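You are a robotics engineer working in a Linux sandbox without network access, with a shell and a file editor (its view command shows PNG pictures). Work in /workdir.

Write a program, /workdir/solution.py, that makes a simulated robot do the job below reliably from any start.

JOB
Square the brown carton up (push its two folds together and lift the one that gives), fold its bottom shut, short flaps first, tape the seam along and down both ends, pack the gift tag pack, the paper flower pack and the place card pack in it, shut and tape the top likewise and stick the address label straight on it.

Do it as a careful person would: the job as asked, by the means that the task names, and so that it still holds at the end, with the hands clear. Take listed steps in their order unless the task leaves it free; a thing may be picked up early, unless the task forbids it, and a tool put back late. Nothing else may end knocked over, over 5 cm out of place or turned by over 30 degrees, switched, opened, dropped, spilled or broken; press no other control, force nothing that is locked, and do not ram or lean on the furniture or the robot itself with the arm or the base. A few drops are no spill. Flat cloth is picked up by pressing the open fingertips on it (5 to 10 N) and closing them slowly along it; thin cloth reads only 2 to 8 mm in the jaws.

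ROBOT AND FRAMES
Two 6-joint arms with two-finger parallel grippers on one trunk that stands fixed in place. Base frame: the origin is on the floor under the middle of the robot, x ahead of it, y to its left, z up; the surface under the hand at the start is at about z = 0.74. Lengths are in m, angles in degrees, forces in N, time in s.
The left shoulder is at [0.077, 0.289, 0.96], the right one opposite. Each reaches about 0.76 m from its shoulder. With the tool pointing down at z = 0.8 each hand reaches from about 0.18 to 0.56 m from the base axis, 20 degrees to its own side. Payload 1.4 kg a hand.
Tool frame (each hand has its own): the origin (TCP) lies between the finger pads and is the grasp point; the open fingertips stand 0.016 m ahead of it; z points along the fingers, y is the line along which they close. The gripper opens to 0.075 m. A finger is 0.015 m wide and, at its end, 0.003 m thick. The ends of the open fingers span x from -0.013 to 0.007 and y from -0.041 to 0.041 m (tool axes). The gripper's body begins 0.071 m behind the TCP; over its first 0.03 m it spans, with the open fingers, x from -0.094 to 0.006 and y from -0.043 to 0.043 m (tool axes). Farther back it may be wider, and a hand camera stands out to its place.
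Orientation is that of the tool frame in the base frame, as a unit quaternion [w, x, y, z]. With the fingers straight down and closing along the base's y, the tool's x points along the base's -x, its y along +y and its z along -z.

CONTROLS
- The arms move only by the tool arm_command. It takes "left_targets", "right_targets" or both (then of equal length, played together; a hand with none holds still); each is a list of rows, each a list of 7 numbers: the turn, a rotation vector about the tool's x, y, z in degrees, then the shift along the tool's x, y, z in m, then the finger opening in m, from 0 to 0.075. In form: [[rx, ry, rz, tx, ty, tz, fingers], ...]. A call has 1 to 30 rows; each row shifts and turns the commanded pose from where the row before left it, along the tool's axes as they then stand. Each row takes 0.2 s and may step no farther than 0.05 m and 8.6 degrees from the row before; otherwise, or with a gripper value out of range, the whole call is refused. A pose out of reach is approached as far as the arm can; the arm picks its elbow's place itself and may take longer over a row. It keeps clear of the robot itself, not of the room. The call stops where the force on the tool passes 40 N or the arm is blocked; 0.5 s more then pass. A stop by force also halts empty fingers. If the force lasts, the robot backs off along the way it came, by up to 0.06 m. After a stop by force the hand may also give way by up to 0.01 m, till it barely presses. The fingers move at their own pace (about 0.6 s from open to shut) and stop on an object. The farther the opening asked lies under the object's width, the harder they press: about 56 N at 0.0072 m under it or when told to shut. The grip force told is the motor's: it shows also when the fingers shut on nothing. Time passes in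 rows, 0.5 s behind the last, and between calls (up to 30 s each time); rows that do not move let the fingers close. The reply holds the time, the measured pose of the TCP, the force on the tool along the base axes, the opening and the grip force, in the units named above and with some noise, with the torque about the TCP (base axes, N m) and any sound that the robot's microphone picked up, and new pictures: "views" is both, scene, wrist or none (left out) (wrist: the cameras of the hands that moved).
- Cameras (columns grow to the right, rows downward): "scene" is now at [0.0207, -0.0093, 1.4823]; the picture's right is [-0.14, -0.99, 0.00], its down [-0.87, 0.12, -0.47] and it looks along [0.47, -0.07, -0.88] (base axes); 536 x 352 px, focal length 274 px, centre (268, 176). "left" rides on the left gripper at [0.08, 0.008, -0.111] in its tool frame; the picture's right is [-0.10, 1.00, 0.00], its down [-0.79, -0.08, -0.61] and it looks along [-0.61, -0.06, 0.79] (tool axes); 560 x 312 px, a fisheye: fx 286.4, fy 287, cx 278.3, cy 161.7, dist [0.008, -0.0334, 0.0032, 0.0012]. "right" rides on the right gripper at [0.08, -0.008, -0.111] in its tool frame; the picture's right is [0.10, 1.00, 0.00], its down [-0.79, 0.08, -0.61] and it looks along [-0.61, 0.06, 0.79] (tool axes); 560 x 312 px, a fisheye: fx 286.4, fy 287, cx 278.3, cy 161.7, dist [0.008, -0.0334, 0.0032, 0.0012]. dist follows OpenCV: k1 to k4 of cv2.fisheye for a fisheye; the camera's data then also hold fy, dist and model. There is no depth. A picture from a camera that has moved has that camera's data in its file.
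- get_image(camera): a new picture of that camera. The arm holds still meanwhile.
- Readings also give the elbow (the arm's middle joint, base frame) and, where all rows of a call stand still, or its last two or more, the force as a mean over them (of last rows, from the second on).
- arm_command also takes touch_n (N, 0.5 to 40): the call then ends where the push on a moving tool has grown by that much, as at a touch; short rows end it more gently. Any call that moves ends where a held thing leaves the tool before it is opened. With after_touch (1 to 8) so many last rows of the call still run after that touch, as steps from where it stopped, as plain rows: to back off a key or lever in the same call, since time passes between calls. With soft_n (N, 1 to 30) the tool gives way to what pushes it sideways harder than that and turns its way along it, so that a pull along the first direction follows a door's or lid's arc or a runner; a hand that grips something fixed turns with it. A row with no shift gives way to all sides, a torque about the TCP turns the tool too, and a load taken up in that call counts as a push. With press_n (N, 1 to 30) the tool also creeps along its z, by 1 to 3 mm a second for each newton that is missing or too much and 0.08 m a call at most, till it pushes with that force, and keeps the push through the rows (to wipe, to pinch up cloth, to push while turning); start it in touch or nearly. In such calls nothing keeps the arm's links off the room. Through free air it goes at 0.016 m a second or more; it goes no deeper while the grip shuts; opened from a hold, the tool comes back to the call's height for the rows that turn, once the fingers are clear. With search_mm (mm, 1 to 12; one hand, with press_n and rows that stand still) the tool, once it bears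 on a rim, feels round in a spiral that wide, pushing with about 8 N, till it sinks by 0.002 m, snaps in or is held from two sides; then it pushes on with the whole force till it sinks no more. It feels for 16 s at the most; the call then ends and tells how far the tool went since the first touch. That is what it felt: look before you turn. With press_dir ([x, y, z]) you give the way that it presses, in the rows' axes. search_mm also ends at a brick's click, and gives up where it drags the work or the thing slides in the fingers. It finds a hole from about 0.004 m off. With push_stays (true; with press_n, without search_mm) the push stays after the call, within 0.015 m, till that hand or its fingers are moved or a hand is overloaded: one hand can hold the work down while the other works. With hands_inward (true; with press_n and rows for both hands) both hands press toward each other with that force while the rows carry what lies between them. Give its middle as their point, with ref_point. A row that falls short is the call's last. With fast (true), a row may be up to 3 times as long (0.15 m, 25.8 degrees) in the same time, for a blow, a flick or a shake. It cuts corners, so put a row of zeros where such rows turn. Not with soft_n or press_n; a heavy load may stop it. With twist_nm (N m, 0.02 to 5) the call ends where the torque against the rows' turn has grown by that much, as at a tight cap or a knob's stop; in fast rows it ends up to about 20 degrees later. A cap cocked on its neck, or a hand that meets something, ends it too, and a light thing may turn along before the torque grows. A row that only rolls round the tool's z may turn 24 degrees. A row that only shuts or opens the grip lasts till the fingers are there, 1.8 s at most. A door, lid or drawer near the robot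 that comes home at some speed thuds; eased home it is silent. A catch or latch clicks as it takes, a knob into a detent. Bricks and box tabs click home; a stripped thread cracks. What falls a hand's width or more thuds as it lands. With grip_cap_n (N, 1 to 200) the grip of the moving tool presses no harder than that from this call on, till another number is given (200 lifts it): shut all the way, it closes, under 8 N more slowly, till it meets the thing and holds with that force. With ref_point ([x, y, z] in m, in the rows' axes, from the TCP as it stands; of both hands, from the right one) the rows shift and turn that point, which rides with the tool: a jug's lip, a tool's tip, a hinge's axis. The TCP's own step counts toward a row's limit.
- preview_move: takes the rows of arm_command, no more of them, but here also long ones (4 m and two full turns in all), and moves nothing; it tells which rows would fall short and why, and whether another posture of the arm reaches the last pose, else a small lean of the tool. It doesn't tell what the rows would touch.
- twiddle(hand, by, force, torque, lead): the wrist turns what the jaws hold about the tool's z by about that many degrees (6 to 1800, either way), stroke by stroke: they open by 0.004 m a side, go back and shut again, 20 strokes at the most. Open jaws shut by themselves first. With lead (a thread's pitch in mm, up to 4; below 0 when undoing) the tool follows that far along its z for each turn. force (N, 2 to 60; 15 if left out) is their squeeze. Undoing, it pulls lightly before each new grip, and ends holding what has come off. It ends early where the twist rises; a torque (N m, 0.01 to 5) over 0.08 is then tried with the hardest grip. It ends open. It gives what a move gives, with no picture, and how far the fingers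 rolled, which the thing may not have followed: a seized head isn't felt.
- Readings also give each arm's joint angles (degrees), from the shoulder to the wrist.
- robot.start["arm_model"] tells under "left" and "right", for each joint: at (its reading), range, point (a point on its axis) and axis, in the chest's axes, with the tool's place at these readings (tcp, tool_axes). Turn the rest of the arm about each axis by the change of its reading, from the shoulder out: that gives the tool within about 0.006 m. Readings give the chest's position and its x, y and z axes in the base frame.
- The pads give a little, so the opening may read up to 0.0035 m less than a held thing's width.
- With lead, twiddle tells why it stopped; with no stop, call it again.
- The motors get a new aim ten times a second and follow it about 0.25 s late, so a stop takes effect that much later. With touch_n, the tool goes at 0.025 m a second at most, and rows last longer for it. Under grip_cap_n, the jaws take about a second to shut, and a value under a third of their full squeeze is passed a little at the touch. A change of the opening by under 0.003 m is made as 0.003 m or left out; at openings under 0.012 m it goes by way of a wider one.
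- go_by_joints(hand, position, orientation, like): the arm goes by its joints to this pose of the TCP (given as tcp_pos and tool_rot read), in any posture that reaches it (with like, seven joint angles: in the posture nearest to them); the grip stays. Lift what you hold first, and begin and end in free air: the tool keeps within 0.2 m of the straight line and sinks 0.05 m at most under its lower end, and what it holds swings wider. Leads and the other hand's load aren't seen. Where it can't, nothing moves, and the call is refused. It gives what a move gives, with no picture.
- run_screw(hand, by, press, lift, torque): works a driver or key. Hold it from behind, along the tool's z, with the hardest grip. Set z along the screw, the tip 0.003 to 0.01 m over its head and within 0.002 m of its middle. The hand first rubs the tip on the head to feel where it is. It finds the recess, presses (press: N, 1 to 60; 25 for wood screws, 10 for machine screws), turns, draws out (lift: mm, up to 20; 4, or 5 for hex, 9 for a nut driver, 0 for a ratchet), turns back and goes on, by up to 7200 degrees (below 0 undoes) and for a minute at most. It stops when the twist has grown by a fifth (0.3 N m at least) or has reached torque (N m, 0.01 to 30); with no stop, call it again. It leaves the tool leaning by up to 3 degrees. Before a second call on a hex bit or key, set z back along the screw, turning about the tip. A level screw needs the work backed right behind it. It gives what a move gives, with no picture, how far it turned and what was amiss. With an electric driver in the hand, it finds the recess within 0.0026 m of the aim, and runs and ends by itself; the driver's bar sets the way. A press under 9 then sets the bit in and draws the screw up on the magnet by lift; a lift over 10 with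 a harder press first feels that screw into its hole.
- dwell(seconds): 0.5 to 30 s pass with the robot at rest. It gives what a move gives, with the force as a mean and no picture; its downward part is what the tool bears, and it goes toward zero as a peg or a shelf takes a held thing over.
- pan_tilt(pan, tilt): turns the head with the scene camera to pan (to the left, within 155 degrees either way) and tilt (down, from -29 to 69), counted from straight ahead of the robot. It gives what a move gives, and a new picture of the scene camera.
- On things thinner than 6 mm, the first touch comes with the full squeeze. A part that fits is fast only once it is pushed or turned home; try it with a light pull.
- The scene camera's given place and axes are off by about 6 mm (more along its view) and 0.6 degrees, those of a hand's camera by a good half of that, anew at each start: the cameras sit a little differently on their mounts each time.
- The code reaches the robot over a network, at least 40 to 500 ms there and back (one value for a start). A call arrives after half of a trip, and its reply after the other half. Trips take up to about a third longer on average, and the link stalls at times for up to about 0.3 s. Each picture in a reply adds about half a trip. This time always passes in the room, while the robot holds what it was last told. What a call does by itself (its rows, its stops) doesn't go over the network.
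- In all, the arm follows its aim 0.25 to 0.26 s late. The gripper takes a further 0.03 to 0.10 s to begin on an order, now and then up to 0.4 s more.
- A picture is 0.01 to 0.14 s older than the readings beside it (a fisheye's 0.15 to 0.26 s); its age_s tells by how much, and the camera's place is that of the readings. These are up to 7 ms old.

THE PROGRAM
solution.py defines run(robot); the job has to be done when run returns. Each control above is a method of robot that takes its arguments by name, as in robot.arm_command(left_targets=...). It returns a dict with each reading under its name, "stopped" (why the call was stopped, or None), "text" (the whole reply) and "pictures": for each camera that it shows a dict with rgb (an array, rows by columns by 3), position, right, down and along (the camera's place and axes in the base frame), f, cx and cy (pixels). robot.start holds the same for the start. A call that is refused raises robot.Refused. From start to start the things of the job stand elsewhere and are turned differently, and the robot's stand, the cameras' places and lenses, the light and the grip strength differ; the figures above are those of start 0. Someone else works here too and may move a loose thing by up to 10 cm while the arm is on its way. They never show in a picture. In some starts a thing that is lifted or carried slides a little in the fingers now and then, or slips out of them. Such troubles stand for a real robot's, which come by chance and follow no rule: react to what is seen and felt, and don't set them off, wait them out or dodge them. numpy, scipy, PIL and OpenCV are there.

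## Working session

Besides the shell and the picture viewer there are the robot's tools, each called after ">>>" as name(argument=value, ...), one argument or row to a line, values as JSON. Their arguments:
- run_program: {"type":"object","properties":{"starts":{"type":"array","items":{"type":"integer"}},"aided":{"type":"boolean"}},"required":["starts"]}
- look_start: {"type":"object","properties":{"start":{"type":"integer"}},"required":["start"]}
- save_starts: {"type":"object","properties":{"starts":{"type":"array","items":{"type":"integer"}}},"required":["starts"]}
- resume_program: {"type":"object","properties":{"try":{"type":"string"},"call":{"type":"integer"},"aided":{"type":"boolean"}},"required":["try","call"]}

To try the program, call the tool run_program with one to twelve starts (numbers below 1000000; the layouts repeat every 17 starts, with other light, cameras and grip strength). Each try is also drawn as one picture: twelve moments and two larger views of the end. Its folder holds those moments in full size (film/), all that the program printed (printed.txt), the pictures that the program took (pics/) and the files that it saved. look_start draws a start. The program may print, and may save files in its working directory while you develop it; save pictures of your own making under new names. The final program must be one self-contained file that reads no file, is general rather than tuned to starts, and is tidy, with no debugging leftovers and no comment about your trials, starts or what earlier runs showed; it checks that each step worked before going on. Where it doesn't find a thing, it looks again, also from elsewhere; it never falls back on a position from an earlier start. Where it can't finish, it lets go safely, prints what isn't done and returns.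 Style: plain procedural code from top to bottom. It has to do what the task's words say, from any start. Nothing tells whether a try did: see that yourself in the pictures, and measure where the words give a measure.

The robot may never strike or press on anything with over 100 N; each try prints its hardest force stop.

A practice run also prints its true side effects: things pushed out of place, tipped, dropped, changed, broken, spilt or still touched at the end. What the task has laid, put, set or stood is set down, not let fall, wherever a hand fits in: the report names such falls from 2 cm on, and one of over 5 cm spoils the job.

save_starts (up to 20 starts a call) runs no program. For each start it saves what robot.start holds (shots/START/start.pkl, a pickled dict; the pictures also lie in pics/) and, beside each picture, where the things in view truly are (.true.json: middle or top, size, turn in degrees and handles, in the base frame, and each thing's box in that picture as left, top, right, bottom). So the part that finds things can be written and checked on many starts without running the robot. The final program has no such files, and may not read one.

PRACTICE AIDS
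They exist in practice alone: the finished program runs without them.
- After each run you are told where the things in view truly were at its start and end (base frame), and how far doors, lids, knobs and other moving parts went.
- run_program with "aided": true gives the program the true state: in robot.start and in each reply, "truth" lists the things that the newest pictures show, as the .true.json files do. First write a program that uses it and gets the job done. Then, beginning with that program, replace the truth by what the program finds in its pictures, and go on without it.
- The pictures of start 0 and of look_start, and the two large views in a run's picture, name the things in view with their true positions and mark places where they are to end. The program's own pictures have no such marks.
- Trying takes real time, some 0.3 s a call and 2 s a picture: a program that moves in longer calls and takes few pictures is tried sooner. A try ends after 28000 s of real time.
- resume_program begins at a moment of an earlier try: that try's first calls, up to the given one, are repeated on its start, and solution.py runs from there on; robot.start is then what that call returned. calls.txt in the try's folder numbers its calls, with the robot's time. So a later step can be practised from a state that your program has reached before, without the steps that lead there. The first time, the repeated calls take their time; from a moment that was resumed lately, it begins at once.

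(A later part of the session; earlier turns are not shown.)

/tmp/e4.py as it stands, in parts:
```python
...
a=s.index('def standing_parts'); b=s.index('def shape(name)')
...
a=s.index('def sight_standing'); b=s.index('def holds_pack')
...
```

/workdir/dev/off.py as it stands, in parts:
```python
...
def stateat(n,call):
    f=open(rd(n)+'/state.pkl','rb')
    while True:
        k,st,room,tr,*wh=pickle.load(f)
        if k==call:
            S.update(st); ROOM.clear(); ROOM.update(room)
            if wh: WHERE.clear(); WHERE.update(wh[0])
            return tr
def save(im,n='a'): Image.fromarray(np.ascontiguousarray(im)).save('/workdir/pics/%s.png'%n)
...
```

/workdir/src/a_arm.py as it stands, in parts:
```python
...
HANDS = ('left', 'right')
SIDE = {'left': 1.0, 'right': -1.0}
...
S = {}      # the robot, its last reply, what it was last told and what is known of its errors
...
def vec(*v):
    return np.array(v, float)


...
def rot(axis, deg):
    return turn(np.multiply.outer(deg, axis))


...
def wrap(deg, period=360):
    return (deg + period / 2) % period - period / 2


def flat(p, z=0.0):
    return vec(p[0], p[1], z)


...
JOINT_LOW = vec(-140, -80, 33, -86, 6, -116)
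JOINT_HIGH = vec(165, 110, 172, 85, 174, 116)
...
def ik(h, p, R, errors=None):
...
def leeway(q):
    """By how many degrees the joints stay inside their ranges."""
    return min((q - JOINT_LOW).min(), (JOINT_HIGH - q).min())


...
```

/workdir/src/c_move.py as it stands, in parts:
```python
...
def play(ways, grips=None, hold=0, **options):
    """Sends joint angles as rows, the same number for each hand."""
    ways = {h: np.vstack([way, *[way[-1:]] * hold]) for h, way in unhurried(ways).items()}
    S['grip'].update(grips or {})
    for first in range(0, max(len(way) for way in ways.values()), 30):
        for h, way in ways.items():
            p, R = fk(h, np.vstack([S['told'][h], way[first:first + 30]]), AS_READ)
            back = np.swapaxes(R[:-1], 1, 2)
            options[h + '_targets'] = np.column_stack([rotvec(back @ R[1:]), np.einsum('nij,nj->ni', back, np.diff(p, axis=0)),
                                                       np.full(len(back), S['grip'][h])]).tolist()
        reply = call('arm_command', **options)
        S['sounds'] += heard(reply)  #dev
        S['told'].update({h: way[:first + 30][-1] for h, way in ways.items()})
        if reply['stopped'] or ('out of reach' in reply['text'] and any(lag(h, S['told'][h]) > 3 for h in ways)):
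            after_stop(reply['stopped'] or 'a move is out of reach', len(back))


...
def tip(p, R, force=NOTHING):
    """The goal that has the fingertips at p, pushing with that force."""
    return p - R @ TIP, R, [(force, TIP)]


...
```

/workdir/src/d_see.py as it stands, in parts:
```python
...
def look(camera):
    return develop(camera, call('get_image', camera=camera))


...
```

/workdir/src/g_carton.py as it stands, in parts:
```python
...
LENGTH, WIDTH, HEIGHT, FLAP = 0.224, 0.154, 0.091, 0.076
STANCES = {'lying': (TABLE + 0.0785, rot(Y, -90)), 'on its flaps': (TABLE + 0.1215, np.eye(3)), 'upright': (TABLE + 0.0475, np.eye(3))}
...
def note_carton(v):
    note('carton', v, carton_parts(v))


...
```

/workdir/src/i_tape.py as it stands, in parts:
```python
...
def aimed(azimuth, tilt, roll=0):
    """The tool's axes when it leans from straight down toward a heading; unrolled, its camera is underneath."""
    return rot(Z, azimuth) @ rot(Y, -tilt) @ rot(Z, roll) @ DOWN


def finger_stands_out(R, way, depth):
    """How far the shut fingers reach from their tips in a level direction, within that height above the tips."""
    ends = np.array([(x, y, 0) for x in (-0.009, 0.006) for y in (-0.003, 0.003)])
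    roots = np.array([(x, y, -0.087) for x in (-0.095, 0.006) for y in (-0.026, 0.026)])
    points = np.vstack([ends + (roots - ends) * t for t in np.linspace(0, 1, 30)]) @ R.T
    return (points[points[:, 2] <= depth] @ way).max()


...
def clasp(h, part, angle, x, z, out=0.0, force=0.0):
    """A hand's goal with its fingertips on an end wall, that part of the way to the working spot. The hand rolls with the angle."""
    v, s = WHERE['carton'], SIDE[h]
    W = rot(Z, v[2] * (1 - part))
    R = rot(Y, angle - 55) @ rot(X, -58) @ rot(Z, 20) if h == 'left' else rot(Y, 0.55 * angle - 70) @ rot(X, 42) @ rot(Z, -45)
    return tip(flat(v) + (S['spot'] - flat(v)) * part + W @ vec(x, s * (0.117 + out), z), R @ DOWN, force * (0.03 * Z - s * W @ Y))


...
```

View /workdir/pics/a.png

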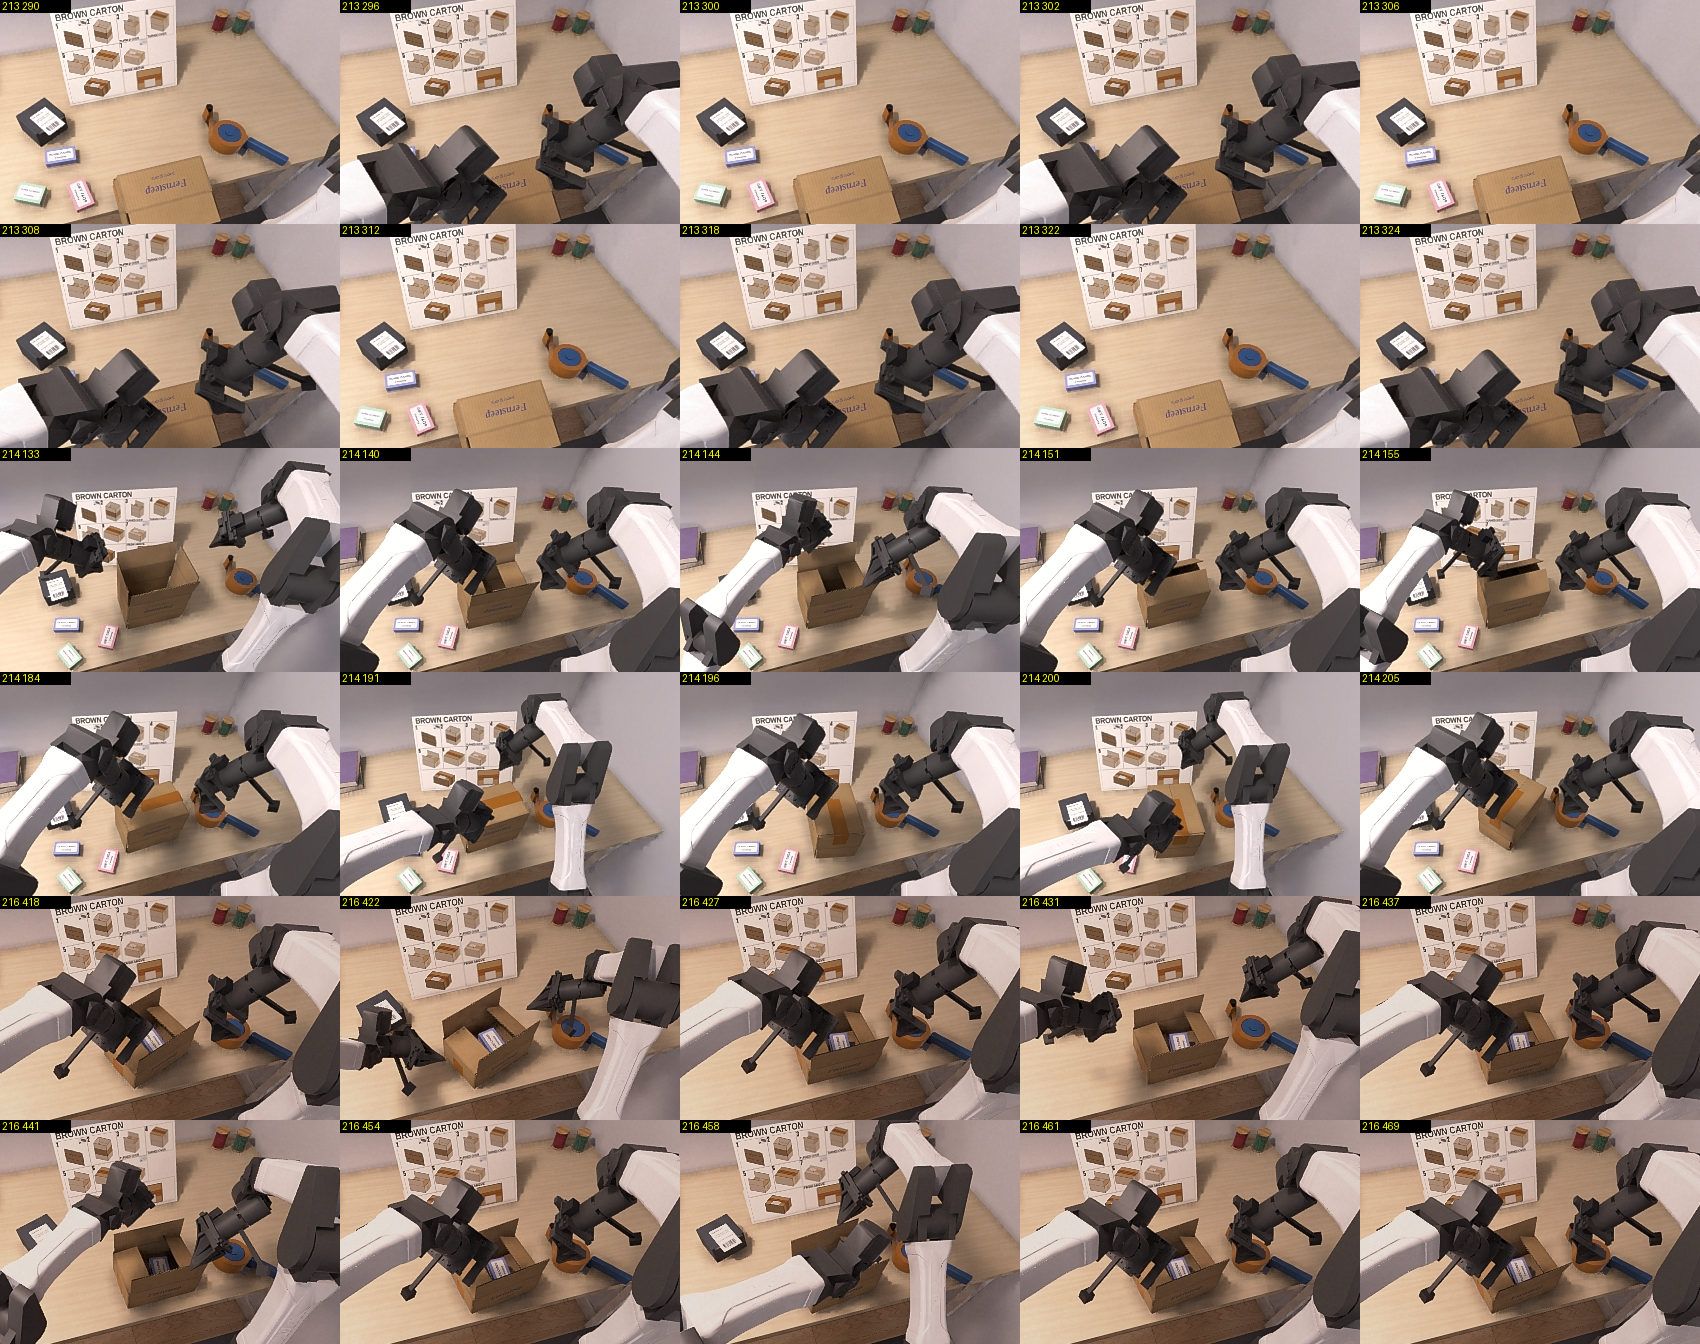

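```bash
cd /workdir; sed -n '/^def aimed/,$p' src/i_tape.py; for s in 213 214 216; do echo; echo $s; done; sed -n 212,232p runs/106_start213/calls.txt | tr '\n' ';'; echo; sed -n 183,215p runs/106_start214/calls.txt | tr '\n' ';'; echo; sed -n 330,400p runs/106_start216/calls.txt | sed 's/arm_command/a/; s/get_image/I/' | tr '\n' ';'
```

```text
def aimed(azimuth, tilt, roll=0):
    """The tool's axes when it leans from straight down toward a heading; unrolled, its camera is underneath."""
    return rot(Z, azimuth) @ rot(Y, -tilt) @ rot(Z, roll) @ DOWN


def finger_stands_out(R, way, depth):
    """How far the shut fingers reach from their tips in a level direction, within that height above the tips."""
    ends = np.array([(x, y, 0) for x in (-0.009, 0.006) for y in (-0.003, 0.003)])
    roots = np.array([(x, y, -0.087) for x in (-0.095, 0.006) for y in (-0.026, 0.026)])
    points = np.vstack([ends + (roots - ends) * t for t in np.linspace(0, 1, 30)]) @ R.T
    return (points[points[:, 2] <= depth] @ way).max()


def push_round(contact, normal, wanted):
    """Turns the carton to the wanted heading with two fingertips on opposite walls, and brings it to the working spot."""
    def goal(h, t, out=0.0, up=0.0):
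        (rim, _), s = carton(), SIDE[h]
        W = rot(Z, WHERE['carton'][2] + wrap(wanted - WHERE['carton'][2], 360) * t)
        outward = W @ normal * s
        R = aimed(-62, 48) if h == 'left' else aimed(65, 40)
        at = rim + flat(S['spot'] - rim) * t + W @ contact * s + Z * (up - 0.02)
        return tip(at + outward * (finger_stands_out(R, -outward, 0.022) + out), R)
    approach(goal, 0, 0.016, 0.05)
    for t in (0.33, 0.67, 1):
        v = WHERE['carton']
        foresee(S['stance'], np.r_[v[:2] + (S['spot'][:2] - v[:2]) * t, v[2] + wrap(wanted - v[2]) * t, v[3:]])
    both(goal, [(0, 0.016), (0,)], step=0.015)
    both(goal, [(t,) for t in np.linspace(0.1, 1, 10)], step=0.018)
    both(goal, [(1, 0.018), (1, 0.022, 0.065)], step=0.02)
    watch(turns=(-16, -8, 0, 8, 16))


def rename_ends():
    """Counts the carton's ends the other way round."""
    v = WHERE['carton'].copy()
    v[2] = wrap(v[2] + 180)
    v[4:] = v[4:].reshape(-1, 2)[:, ::-1].ravel()
    note_carton(v)
    S['strips'].reverse()


def straighten(within=7):
    """Turns the carton till its seam runs from left to right, and keeps it near the working spot."""
    for _ in range(5):
        heading = WHERE['carton'][2]
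        astray = np.linalg.norm(WHERE['carton'][:2] - S['spot'][:2]) > 0.045
        if abs(heading) < within and not astray:
            return
        if abs(heading) < (25 * astray if WHERE['carton'][LONG].min() > 30 else 50):
            slide_to_spot()
        elif abs(heading) > 40:
            push_round(vec(math.copysign(0.052, heading), 0.114, 0), Y, 0)
        else:
            push_round(vec(-0.079, math.copysign(0.082, heading), 0) * math.copysign(1, heading), -X * math.copysign(1, heading), 0)
    raise Trouble('the carton does not turn')


def half_turn():
    """Turns the taped half of the seam to the left."""
    S['spot'] = working_spot()
    for _ in range(6):
        if not S['strips'][0]:
            return straighten()
        if WHERE['carton'][2] < -85:
            rename_ends()
        else:
            push_round(vec(-0.079, 0.082, 0), -X, -102)
    raise Trouble('the carton does not turn')


def clasp(h, part, angle, x, z, out=0.0, force=0.0):
    """A hand's goal with its fingertips on an end wall, that part of the way to the working spot. The hand rolls with the angle."""
    v, s = WHERE['carton'], SIDE[h]
    W = rot(Z, v[2] * (1 - part))
    R = rot(Y, angle - 55) @ rot(X, -58) @ rot(Z, 20) if h == 'left' else rot(Y, 0.55 * angle - 70) @ rot(X, 42) @ rot(Z, -45)
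    return tip(flat(v) + (S['spot'] - flat(v)) * part + W @ vec(x, s * (0.117 + out), z), R @ DOWN, force * (0.03 * Z - s * W @ Y))


def slide_to_spot():
    """Slides the carton to the working spot between the fingertips."""
    z = STANCES[S['stance']][0] + 0.015
    approach(clasp, 0, 45, 0, z + 0.05, 0.035)
    foresee(S['stance'], np.r_[S['spot'][:2], 0, WHERE['carton'][3:]])
    both(clasp, [(0, 45, 0, z, 0.012)], step=0.02)
    both(clasp, [(0, 45, 0, z, 0, 1), (0, 45, 0, z, 0, 8), (1, 45, 0, z, 0, 8)], step=0.01)
    both(clasp, [(1, 45, 0, z), (1, 45, 0, z, 0.02), (1, 45, 0, z + 0.05, 0.04)], step=0.015)
    watch()


def tip_over():
    """Clasps the carton's end walls near the robot and lifts it, so that it swings over and lies with its open end to the robot."""
    if S['stance'] != 'on its flaps':
        return
    straighten()
    S['spot'] = flat((0.425, working_spot(-0.21, 0.2)[1]))
    approach(clasp, 0, 0, -0.046, 0.87, 0.035)
    for stance in ('upright', 'lying'):
        foresee(stance, np.r_[S['spot'][:2], np.zeros(6)])
    both(clasp, [(0, 0, -0.046, 0.84, 0.012)], step=0.02)
    both(clasp, [(0, 0, -0.046, 0.84, 0, 1), (0, 0, -0.046, 0.84, 0, 16)], step=0.008)
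    both(clasp, [(*w, 0, 16) for w in ((0.1, 15, -0.038, 0.872), (0.3, 30, -0.025, 0.893), (0.6, 45, -0.012, 0.905), (0.9, 60, 0, 0.906),
                                       (1, 80, -0.004, 0.886), (1, 90, -0.014, 0.862))], step=0.012)
    both(clasp, [(1, 90, -0.014, 0.866), (1, 90, -0.014, 0.868, 0.02), (1, 60, -0.03, 0.92, 0.04)], step=0.015)
    watch()
    if S['stance'] == 'on its flaps':
        raise Trouble('the carton does not tip over')

213

214

216
212 447.6 s arm_command;213 447.8 s get_image;214 448.1 s get_image;215 448.5 s get_image;216 455.7 s arm_command;217 455.9 s get_image;218 457.5 s arm_command;219 459.6 s arm_command;220 464.8 s arm_command;221 467.4 s arm_command;222 470.8 s arm_command;223 471.0 s get_image;224 471.4 s get_image;225 471.7 s get_image;226 479.7 s arm_command;227 479.9 s get_image;228 485.2 s arm_command;229 485.4 s get_image;230 485.7 s get_image;231 486.1 s get_image;232 495.1 s arm_command;
183 392.1 s go_by_joints;184 392.9 s go_by_joints;185 395.1 s arm_command;186 396.5 s arm_command;187 397.9 s arm_command;188 403.7 s arm_command;189 409.6 s arm_command;190 409.6 s get_image;191 409.8 s get_image;192 410.0 s get_image;193 419.1 s arm_command;194 422.1 s arm_command;195 422.9 s go_by_joints;196 423.7 s go_by_joints;197 425.9 s arm_command;198 427.3 s arm_command;199 428.7 s arm_command;200 436.5 s arm_command;201 442.1 s arm_command;202 442.2 s get_image;203 442.3 s get_image;204 442.5 s get_image;205 451.9 s arm_command;206 455.3 s arm_command;207 456.1 s go_by_joints;208 456.9 s go_by_joints;209 459.1 s arm_command;210 460.6 s arm_command;211 462.0 s arm_command;212 470.0 s arm_command;213 475.4 s arm_command;214 475.5 s get_image;215 475.7 s get_image;
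330 740.0 s I;331 740.5 s I;332 745.6 s a;333 745.9 s I;334 749.2 s a;335 751.2 s a;336 752.3 s go_by_joints;337 753.3 s go_by_joints;338 755.8 s a;339 757.4 s a;340 759.2 s a;341 760.9 s a;342 763.0 s a;343 764.0 s go_by_joints;344 769.7 s a;345 774.5 s a;346 774.9 s I;347 775.3 s I;348 775.8 s I;349 781.0 s a;350 781.3 s I;351 786.7 s a;352 789.1 s a;353 790.3 s go_by_joints;354 792.7 s a;355 793.0 s I;356 793.4 s I;357 793.9 s I;358 795.9 s a;359 796.2 s I;360 798.5 s a;361 804.2 s a;362 811.0 s dwell;363 815.1 s a;364 817.0 s a;365 817.3 s I;366 817.7 s I;367 818.2 s I;368 823.6 s a;369 823.9 s I;370 827.7 s a;371 829.8 s a;372 830.8 s go_by_joints;373 831.8 s go_by_joints;374 834.2 s a;375 835.8 s a;376 837.6 s a;377 839.2 s a;378 841.3 s a;379 842.4 s go_by_joints;380 847.8 s a;381 852.8 s a;382 853.1 s I;383 853.6 s I;384 854.1 s I;385 861.8 s a;386 862.1 s I;387 863.7 s a;388 866.8 s a;389 869.2 s a;390 873.7 s a;391 874.1 s I;392 874.6 s I;393 875.1 s I;394 878.9 s a;395 879.2 s I;396 881.5 s a;397 887.1 s a;398 893.9 s dwell;399 897.8 s a;400 899.7 s a;
```

```bash
cd /workdir; python3 - <<'E'
from PIL import Image, ImageDraw
import glob, os
items=[(213,n) for n in '233_scene 237_scene 242_scene 246_scene 252_scene 256_scene'.split()]+[(214,n) for n in '205_scene 218_scene 244_scene'.split()]+[(216,n) for n in '355_scene 359_scene 365_scene 366_left 367_right 369_scene 382_scene 383_left 384_right 401_scene 405_scene'.split()]
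M=Image.new('RGB',(4*420,5*270))
for k,(s,n) in enumerate(items):
    im=Image.open('runs/106_start%d/pics/%s.png'%(s,n)).convert('RGB')
    im=im.crop((116,20,536,290)) if 'scene' in n else im.crop((70,0,490,270))
    d=ImageDraw.Draw(im); d.rectangle([0,0,90,12],fill=0); d.text((2,0),'%d %s'%(s,n),fill=(255,255,0))
    M.paste(im,((k%4)*420,(k//4)*270))
M.save('pics/a.png')
E
```

```text
(no output)
```

View /workdir/pics/a.png

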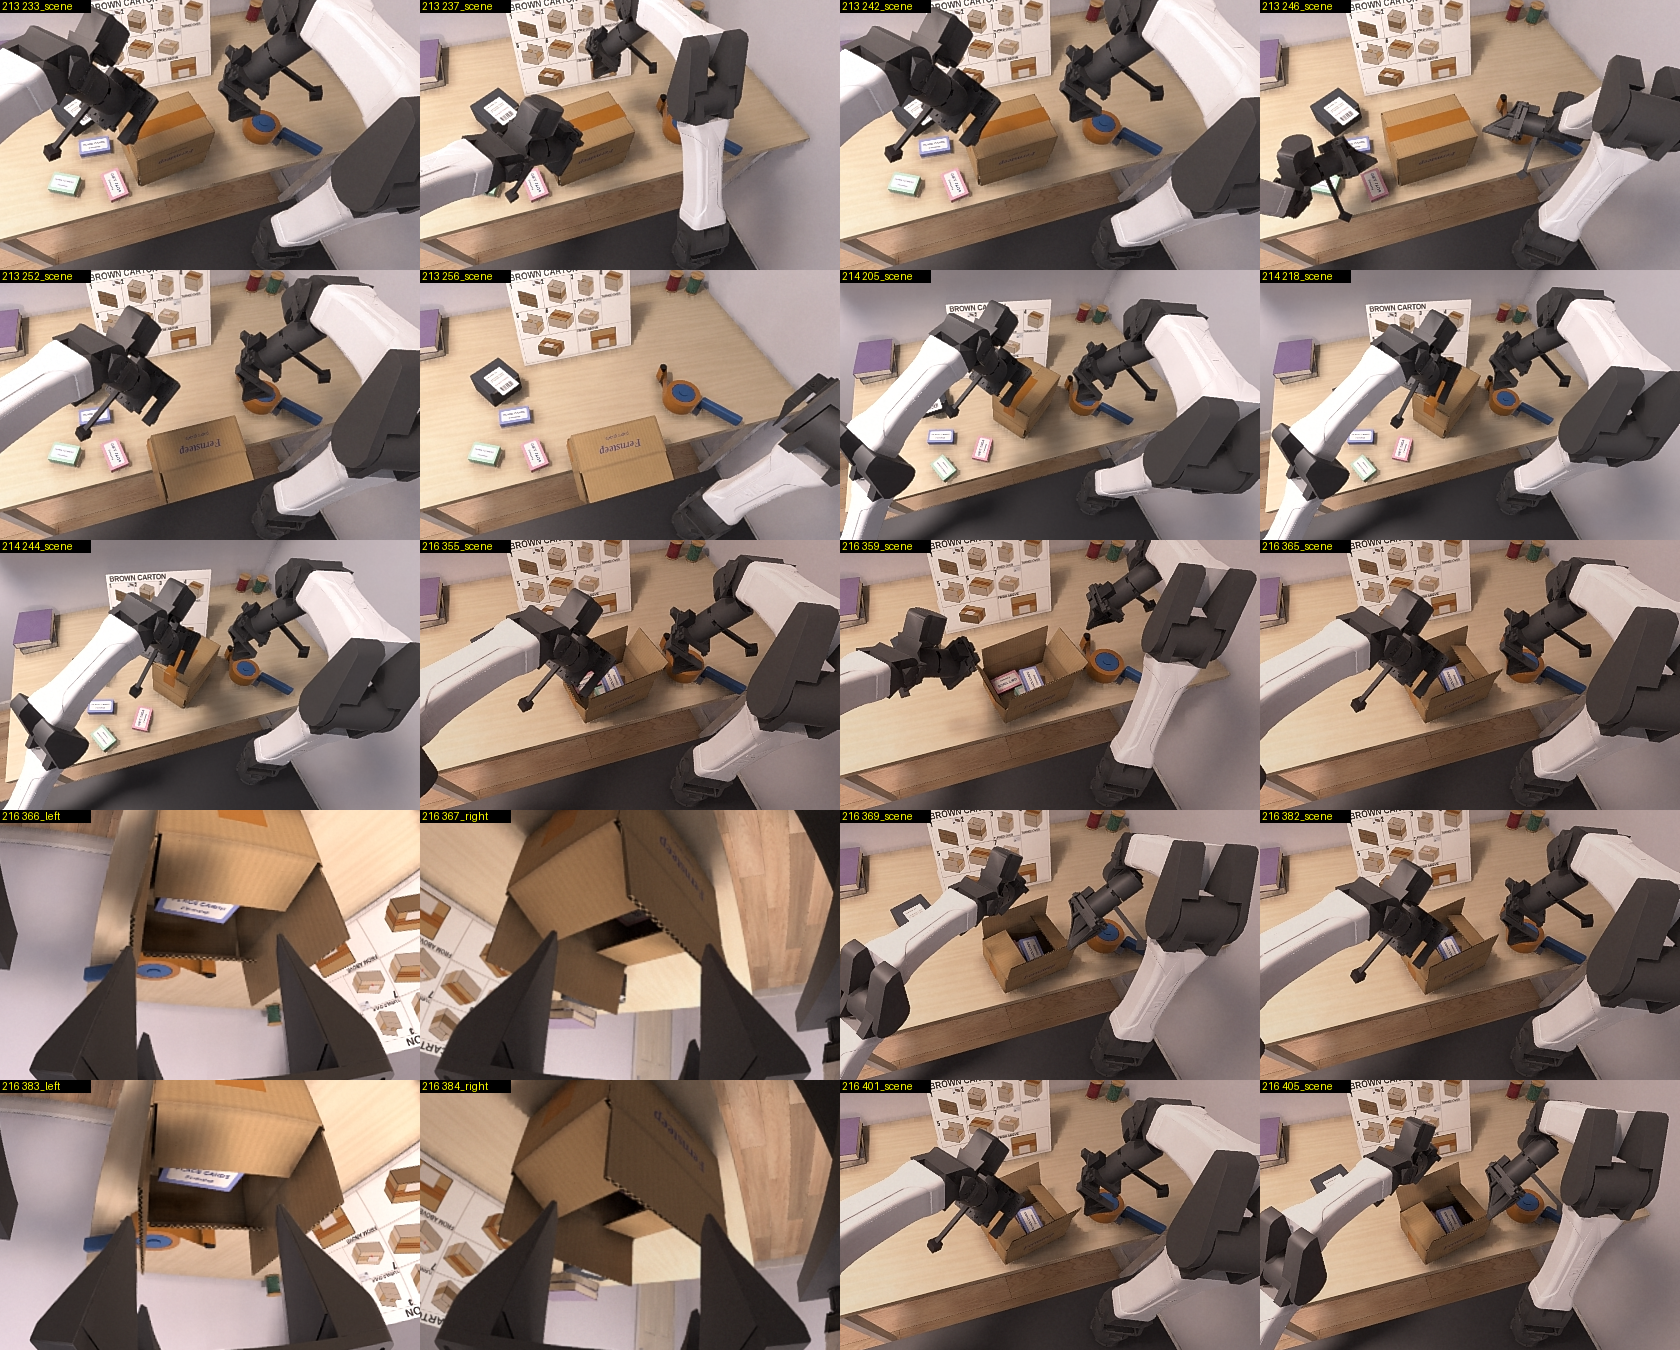

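```bash
cd /workdir; grep -ho "depth [0-9.]*" runs/09[04]_*/printed.txt runs/10[02]_*/printed.txt | sort | uniq -c | tr '\n' ';'; echo; for d in runs/09[04]_* runs/10[02]_*; do n=${d##*start}; echo -n "L$((n%17)):"; grep -o "\[-\?[0-9]*, -\?[0-9]*, 5[0-9]\] -\?[0-9]*" $d/printed.txt | tr '\n' ' '; done; echo; ls -d runs/09[04]_* runs/10[02]_* | while read d; do n=${d##*start}; m=$((n%17)); if [ $m = 10 -o $m = 12 -o $m = 9 ]; then echo $d L$m; fi; done
cat > /tmp/r4.py <<'E'
exec(open('/workdir/dev/off.py').read())
for run in sorted(glob.glob('/workdir/runs/10[02]_*')):
    n=int(run.split('start')[1])
    if n%17!=10: continue
    stateat(os.path.basename(run),170); print(run,S['errors'],S['spot'])
S['stance']='on its flaps'
def goals(v,contact,normal,t,out,up,wanted=0):
    r={}
    for h in HANDS:
        rim=flat(v,STANCES[S['stance']][0]+HEIGHT/2); s=SIDE[h]
        W = rot(Z, v[2] + wrap(wanted - v[2], 360) * t)
        outward = W @ normal * s
        R = aimed(-62, 48) if h == 'left' else aimed(65, 40)
        at = rim + flat(S['spot'] - rim) * t + W @ contact * s + Z * (up - 0.02)
        r[h]=tip(at + outward * (finger_stands_out(R, -outward, 0.022) + out), R)
    return r
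v=np.r_[0.479,-0.262,39,2.6,90,90,90,90,0,0,0,0]
print(JOINT_LOW,JOINT_HIGH)
for c,nn in ((vec(-0.079,0.082,0),-X),(vec(0.052,0.114,0),Y)):
  for st in ((0,0.016,0.05),(0,0,0),(0.5,0,0),(1,0,0)):
    g=goals(v,c,nn,*st)
    print(c,st,[(g[h][0].round(3),ik(h,*g[h][:2]).round(),round(float(leeway(ik(h,*g[h][:2]))))) for h in HANDS])
note_carton(v)
for st in ((0,45,0,0.926,0.035),(0,45,0,0.876)):
    print([(ik(h,*clasp(h,*st)[:2]).round(),round(float(leeway(ik(h,*clasp(h,*st)[:2]))))) for h in HANDS])
E
python3 /tmp/r4.py; sed -n 170,185p runs/106_start214/calls.txt | tr '\n' ';'; sed -n 1,24p src/b_plan.py; sed -n '/^def joint_rows/,$p' src/b_plan.py
```

```text
      1 depth 0.048;      9 depth 0.050;     16 depth 0.051;     35 depth 0.052;     20 depth 0.053;      1 depth 0.054;
L12:L12:L5:[-22, 0, 55] -1 L0:[-19, 0, 56] -179 L2:[-19, -2, 56] -180 L3:[-22, 0, 56] -180 L4:[-20, 2, 56] -180 L6:[-25, -1, 56] 0 L7:[-22, -2, 56] 0 L11:L15:[-25, 0, 55] 1 L16:[-21, 4, 56] 179 L12:L0:[-24, -5, 55] 178 L3:[-27, -4, 56] -179 L4:[-20, 1, 55] -178 L7:[-20, -1, 55] 1 L9:[-25, 1, 54] 179 L10:[-22, 1, 54] -179 L16:[-25, -1, 56] 180 L0:[-21, -3, 55] 179 L1:[-24, -1, 56] 179 L3:[-17, -2, 56] -179 L4:[-20, -2, 56] -180 L6:[-23, -1, 56] 0 L8:[-24, 4, 56] 0 L9:[-25, 1, 56] 179 L10:[-21, 2, 56] 180 L12:[-16, -10, 56] -1 L13:L14:[-27, -4, 54] 180 L15:[-27, 1, 55] 2 L1:[-22, 0, 55] 179 L3:[-24, 2, 56] 179 L4:[-20, 1, 56] -179 L6:[-25, -2, 56] 0 L8:[-28, 3, 56] -1 L9:[-29, 0, 56] 179 L10:[-22, 0, 56] 180 L12:L13:[-23, 5, 56] 179 L15:[-27, -4, 54] 0 L16:[-17, 0, 54] -179 L13:[-22, 2, 55] -178 
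runs/090_start12 L12
runs/090_start46 L12
runs/094_start63 L12
runs/094_start77 L9
runs/094_start78 L10
runs/100_start111 L9
runs/100_start112 L10
runs/100_start114 L12
runs/102_start128 L9
runs/102_start129 L10
runs/102_start131 L12
/workdir/runs/100_start112 {'left': array([-0.2066,  1.0124, -0.1341,  2.652 , -0.0296,  0.9706, 10.3077,  2.6795, -0.2842,  0.0744, -0.4748]), 'right': array([-0.0409,  0.6313, -0.1165, -0.5904, -1.1678, -2.0747, -3.212 , -1.6632,  0.0224,  0.1314, -0.5975])} [ 0.45 -0.24  0.  ]
/workdir/runs/102_start129 {'left': array([-0.1782,  1.0002, -0.1261,  2.1727, -0.0196,  0.6368,  8.3413,  2.4927, -0.1331,  0.1128, -0.5046]), 'right': array([-0.0868,  0.5163, -0.0823, -0.4676, -1.1035, -1.9773, -2.6504, -1.0696, -0.8705,  0.1608, -0.7091])} [ 0.45 -0.24  0.  ]
[-140.  -80.   33.  -86.    6. -116.] [165. 110. 172.  85. 174. 116.]
[-0.079  0.082  0.   ] (0, 0.016, 0.05) [(array([ 0.333, -0.26 ,  0.948]), array([65., 48., 52., 28., 92.,  2.]), 19), (array([ 0.622, -0.257,  0.949]), array([ -2.,  66.,   2.,  95.,  55., -60.]), -31)]
[-0.079  0.082  0.   ] (0, 0, 0) [(array([ 0.345, -0.25 ,  0.898]), array([64., 48., 64., 17., 91.,  1.]), 31), (array([ 0.61 , -0.267,  0.899]), array([ -3.,  62.,  33.,  69.,  55., -61.]), 0)]
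[-0.079  0.082  0.   ] (0.5, 0, 0) [(array([ 0.349, -0.192,  0.898]), array([60., 36., 85.,  8., 88., -2.]), 52), (array([ 0.587, -0.302,  0.899]), array([ -8.,  54.,  47.,  65.,  53., -66.]), 14)]
[-0.079  0.082  0.   ] (1, 0, 0) [(array([ 0.358, -0.148,  0.898]), array([56., 30., 96.,  4., 85., -4.]), 63), (array([ 0.546, -0.331,  0.899]), array([-12.,  44.,  65.,  61.,  53., -71.]), 24)]
[0.052 0.114 0.   ] (0, 0.016, 0.05) [(array([ 0.428, -0.113,  0.948]), array([ 47.,  30.,  83.,  17.,  78., -11.]), 50), (array([ 0.521, -0.412,  0.949]), array([-22.,  48.,  46.,  84.,  52., -84.]), 1)]
[0.052 0.114 0.   ] (0, 0, 0) [(array([ 0.438, -0.125,  0.898]), array([ 47.,  37.,  85.,   9.,  78., -11.]), 52), (array([ 0.511, -0.399,  0.899]), array([-21.,  43.,  67.,  68.,  52., -83.]), 17)]
[0.052 0.114 0.   ] (0.5, 0, 0) [(array([ 0.468, -0.11 ,  0.898]), array([ 43.,  39.,  81.,  11.,  76., -13.]), 48), (array([ 0.452, -0.394,  0.899]), array([-23.,  30.,  88.,  62.,  52., -86.]), 23)]
[0.052 0.114 0.   ] (1, 0, 0) [(array([ 0.496, -0.108,  0.898]), array([ 41.,  44.,  72.,  15.,  74., -15.]), 39), (array([ 0.394, -0.373,  0.899]), array([-24.,  17., 106.,  57.,  52., -87.]), 28)]
[(array([40., 32., 99., -4., 53., 71.]), 45), (array([-26.,  54.,  53.,  55.,  35.,  13.]), 20)]
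[(array([41., 44., 91., -8., 54., 72.]), 44), (array([-24.,  48.,  77.,  35.,  36.,  16.]), 30)]
170 360.8 s get_image;171 361.0 s get_image;172 365.6 s arm_command;173 365.7 s get_image;174 368.1 s arm_command;175 372.7 s arm_command;176 374.3 s arm_command;177 376.7 s arm_command;178 376.8 s get_image;179 377.0 s get_image;180 377.2 s get_image;181 387.8 s arm_command;182 391.3 s arm_command;183 392.1 s go_by_joints;184 392.9 s go_by_joints;185 395.1 s arm_command;

# ---------------------------------------------------------------- keeping clear

ARM_BALLS = (np.array([(0, 0, z, 0.045) for z in np.linspace(0, 0.264, 6)]),
             np.array([(-0.06, 0, z, 0.036) for z in np.linspace(0, 0.245, 7)] + [(-0.02, 0, 0, 0.072), (-0.06, 0, 0.245, 0.048)]),
             np.array([(-0.04, 0, 0, 0.035), (-0.085, 0, 0, 0.035)]))
FINGER_BALLS = np.array([(-0.001, 0.002, 0.01, 0.007), (-0.008, 0.004, -0.005, 0.012), (-0.014, 0.005, -0.025, 0.018),
                         (-0.012, 0.008, -0.05, 0.018), (-0.045, 0.008, -0.045, 0.018), (-0.08, 0.008, -0.06, 0.016)])
HAND_BALLS = np.array([(x, y, -0.081, 0.019) for x in (-0.08, -0.045, -0.01) for y in (-0.028, 0, 0.028)]
                      + [(-0.045, 0, z, 0.03) for z in (-0.115, -0.14, -0.17)]
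                      + [(0.03, 0, -0.122, 0.008), (0.055, 0, -0.122, 0.008), (0.088, 0, -0.121, 0.027)])
ROBOT_PLATE = (vec(-0.1, 0, 0.85), np.eye(3), vec(0.273, 0.42, 0.07))
ROBOT_MAST = (vec(-0.05, 0, 1.2), np.eye(3), vec(0.08, 0.08, 0.35))


def balls(h, q, opening=None, load=True):
    """Middles and radii of the balls that stand for an arm and what it holds; the upper arm's come first."""
    finger = FINGER_BALLS + (0, (S['grip'][h] if opening is None else opening) / 2, 0, 0)
    groups = ARM_BALLS + (np.vstack([HAND_BALLS, finger, finger * (1, -1, 1, 1), *LOAD_BALLS.get(load and S['held'][h], ())]),)
    middles = [o[..., None, :] + g[:, :3] @ np.swapaxes(A, -1, -2) for (o, A), g in zip(links(h, q), groups)]
    return np.concatenate(middles, -2), np.concatenate([g[:, 3] for g in groups])


def joint_rows(h, way):
    """Joint angles along a way, as far apart as one row may go."""
    along = np.concatenate([[0], np.cumsum(strides(h, way, 0.046, 7.9) + 1e-9)])
    at = np.linspace(0, along[-1], math.ceil(along[-1]) + 1)
    return np.column_stack([np.interp(at, along, joint) for joint in way.T])


def lack(gaps, wanted):
    """By how much each point of a way lacks the wanted room; near its ends it needs no more than there."""
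    grown = np.linspace(0, 0.2, gaps.shape[-1])
    return np.maximum(0, np.minimum(wanted, np.minimum(gaps[..., :1] + grown, gaps[..., -1:] + grown[::-1])) - gaps)


def free_way(h, q0, q1, other=None, but=()):
    """A short way between two sets of joint angles that keeps clear of the room and of the other arm, or None."""
    t = np.linspace(0, 1, 28)
    waves = np.sin(np.outer(t, (1, 2, 3)) * math.pi)

    def judge(bends):
        ways = q0 + np.outer(t, q1 - q0) + waves @ bends
        ways = np.clip(ways, np.minimum(JOINT_LOW, np.minimum(q0, q1)), np.maximum(JOINT_HIGH, np.maximum(q0, q1)))
        every = ways.reshape(-1, 6)
        short = lack(room_gap(h, every, but=but).reshape(len(ways), -1), 0.035)
        if other is not None:
            short = np.maximum(short, lack(arm_gap({h: every, OTHER[h]: other}).reshape(len(ways), -1), 0.05))
        length = np.linalg.norm(np.diff(ways, axis=1) * (1.5, 1.5, 1.2, 1, 1, 0.8), axis=2).sum(1)
        cost = length + 1500 * short.sum(1) + 6000 * short.max(1)
        rank = np.argsort(cost)
        return cost[rank[0]], short[rank[0]].max(), ways[rank[0]], bends[rank[:8]]
    best = judge(np.zeros((1, 3, 6)))
    rng = np.random.default_rng(0)
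    for width in (1.0, 1.5, 2.2):
        if best[1] > 0.012:
            middle, spread = np.zeros((3, 6)), np.outer((1, 0.5, 0.3), (12, 14, 18, 18, 14, 14)) * width
            for _ in range(9):
                found = judge(middle + spread * rng.normal(size=(50, 3, 6)))
                middle, spread = found[3].mean(0), 0.45 * spread + 0.55 * found[3].std(0)
                best = min(best, found, key=lambda f: f[0])
    return joint_rows(h, best[2]) if best[1] <= 0.024 else None
```

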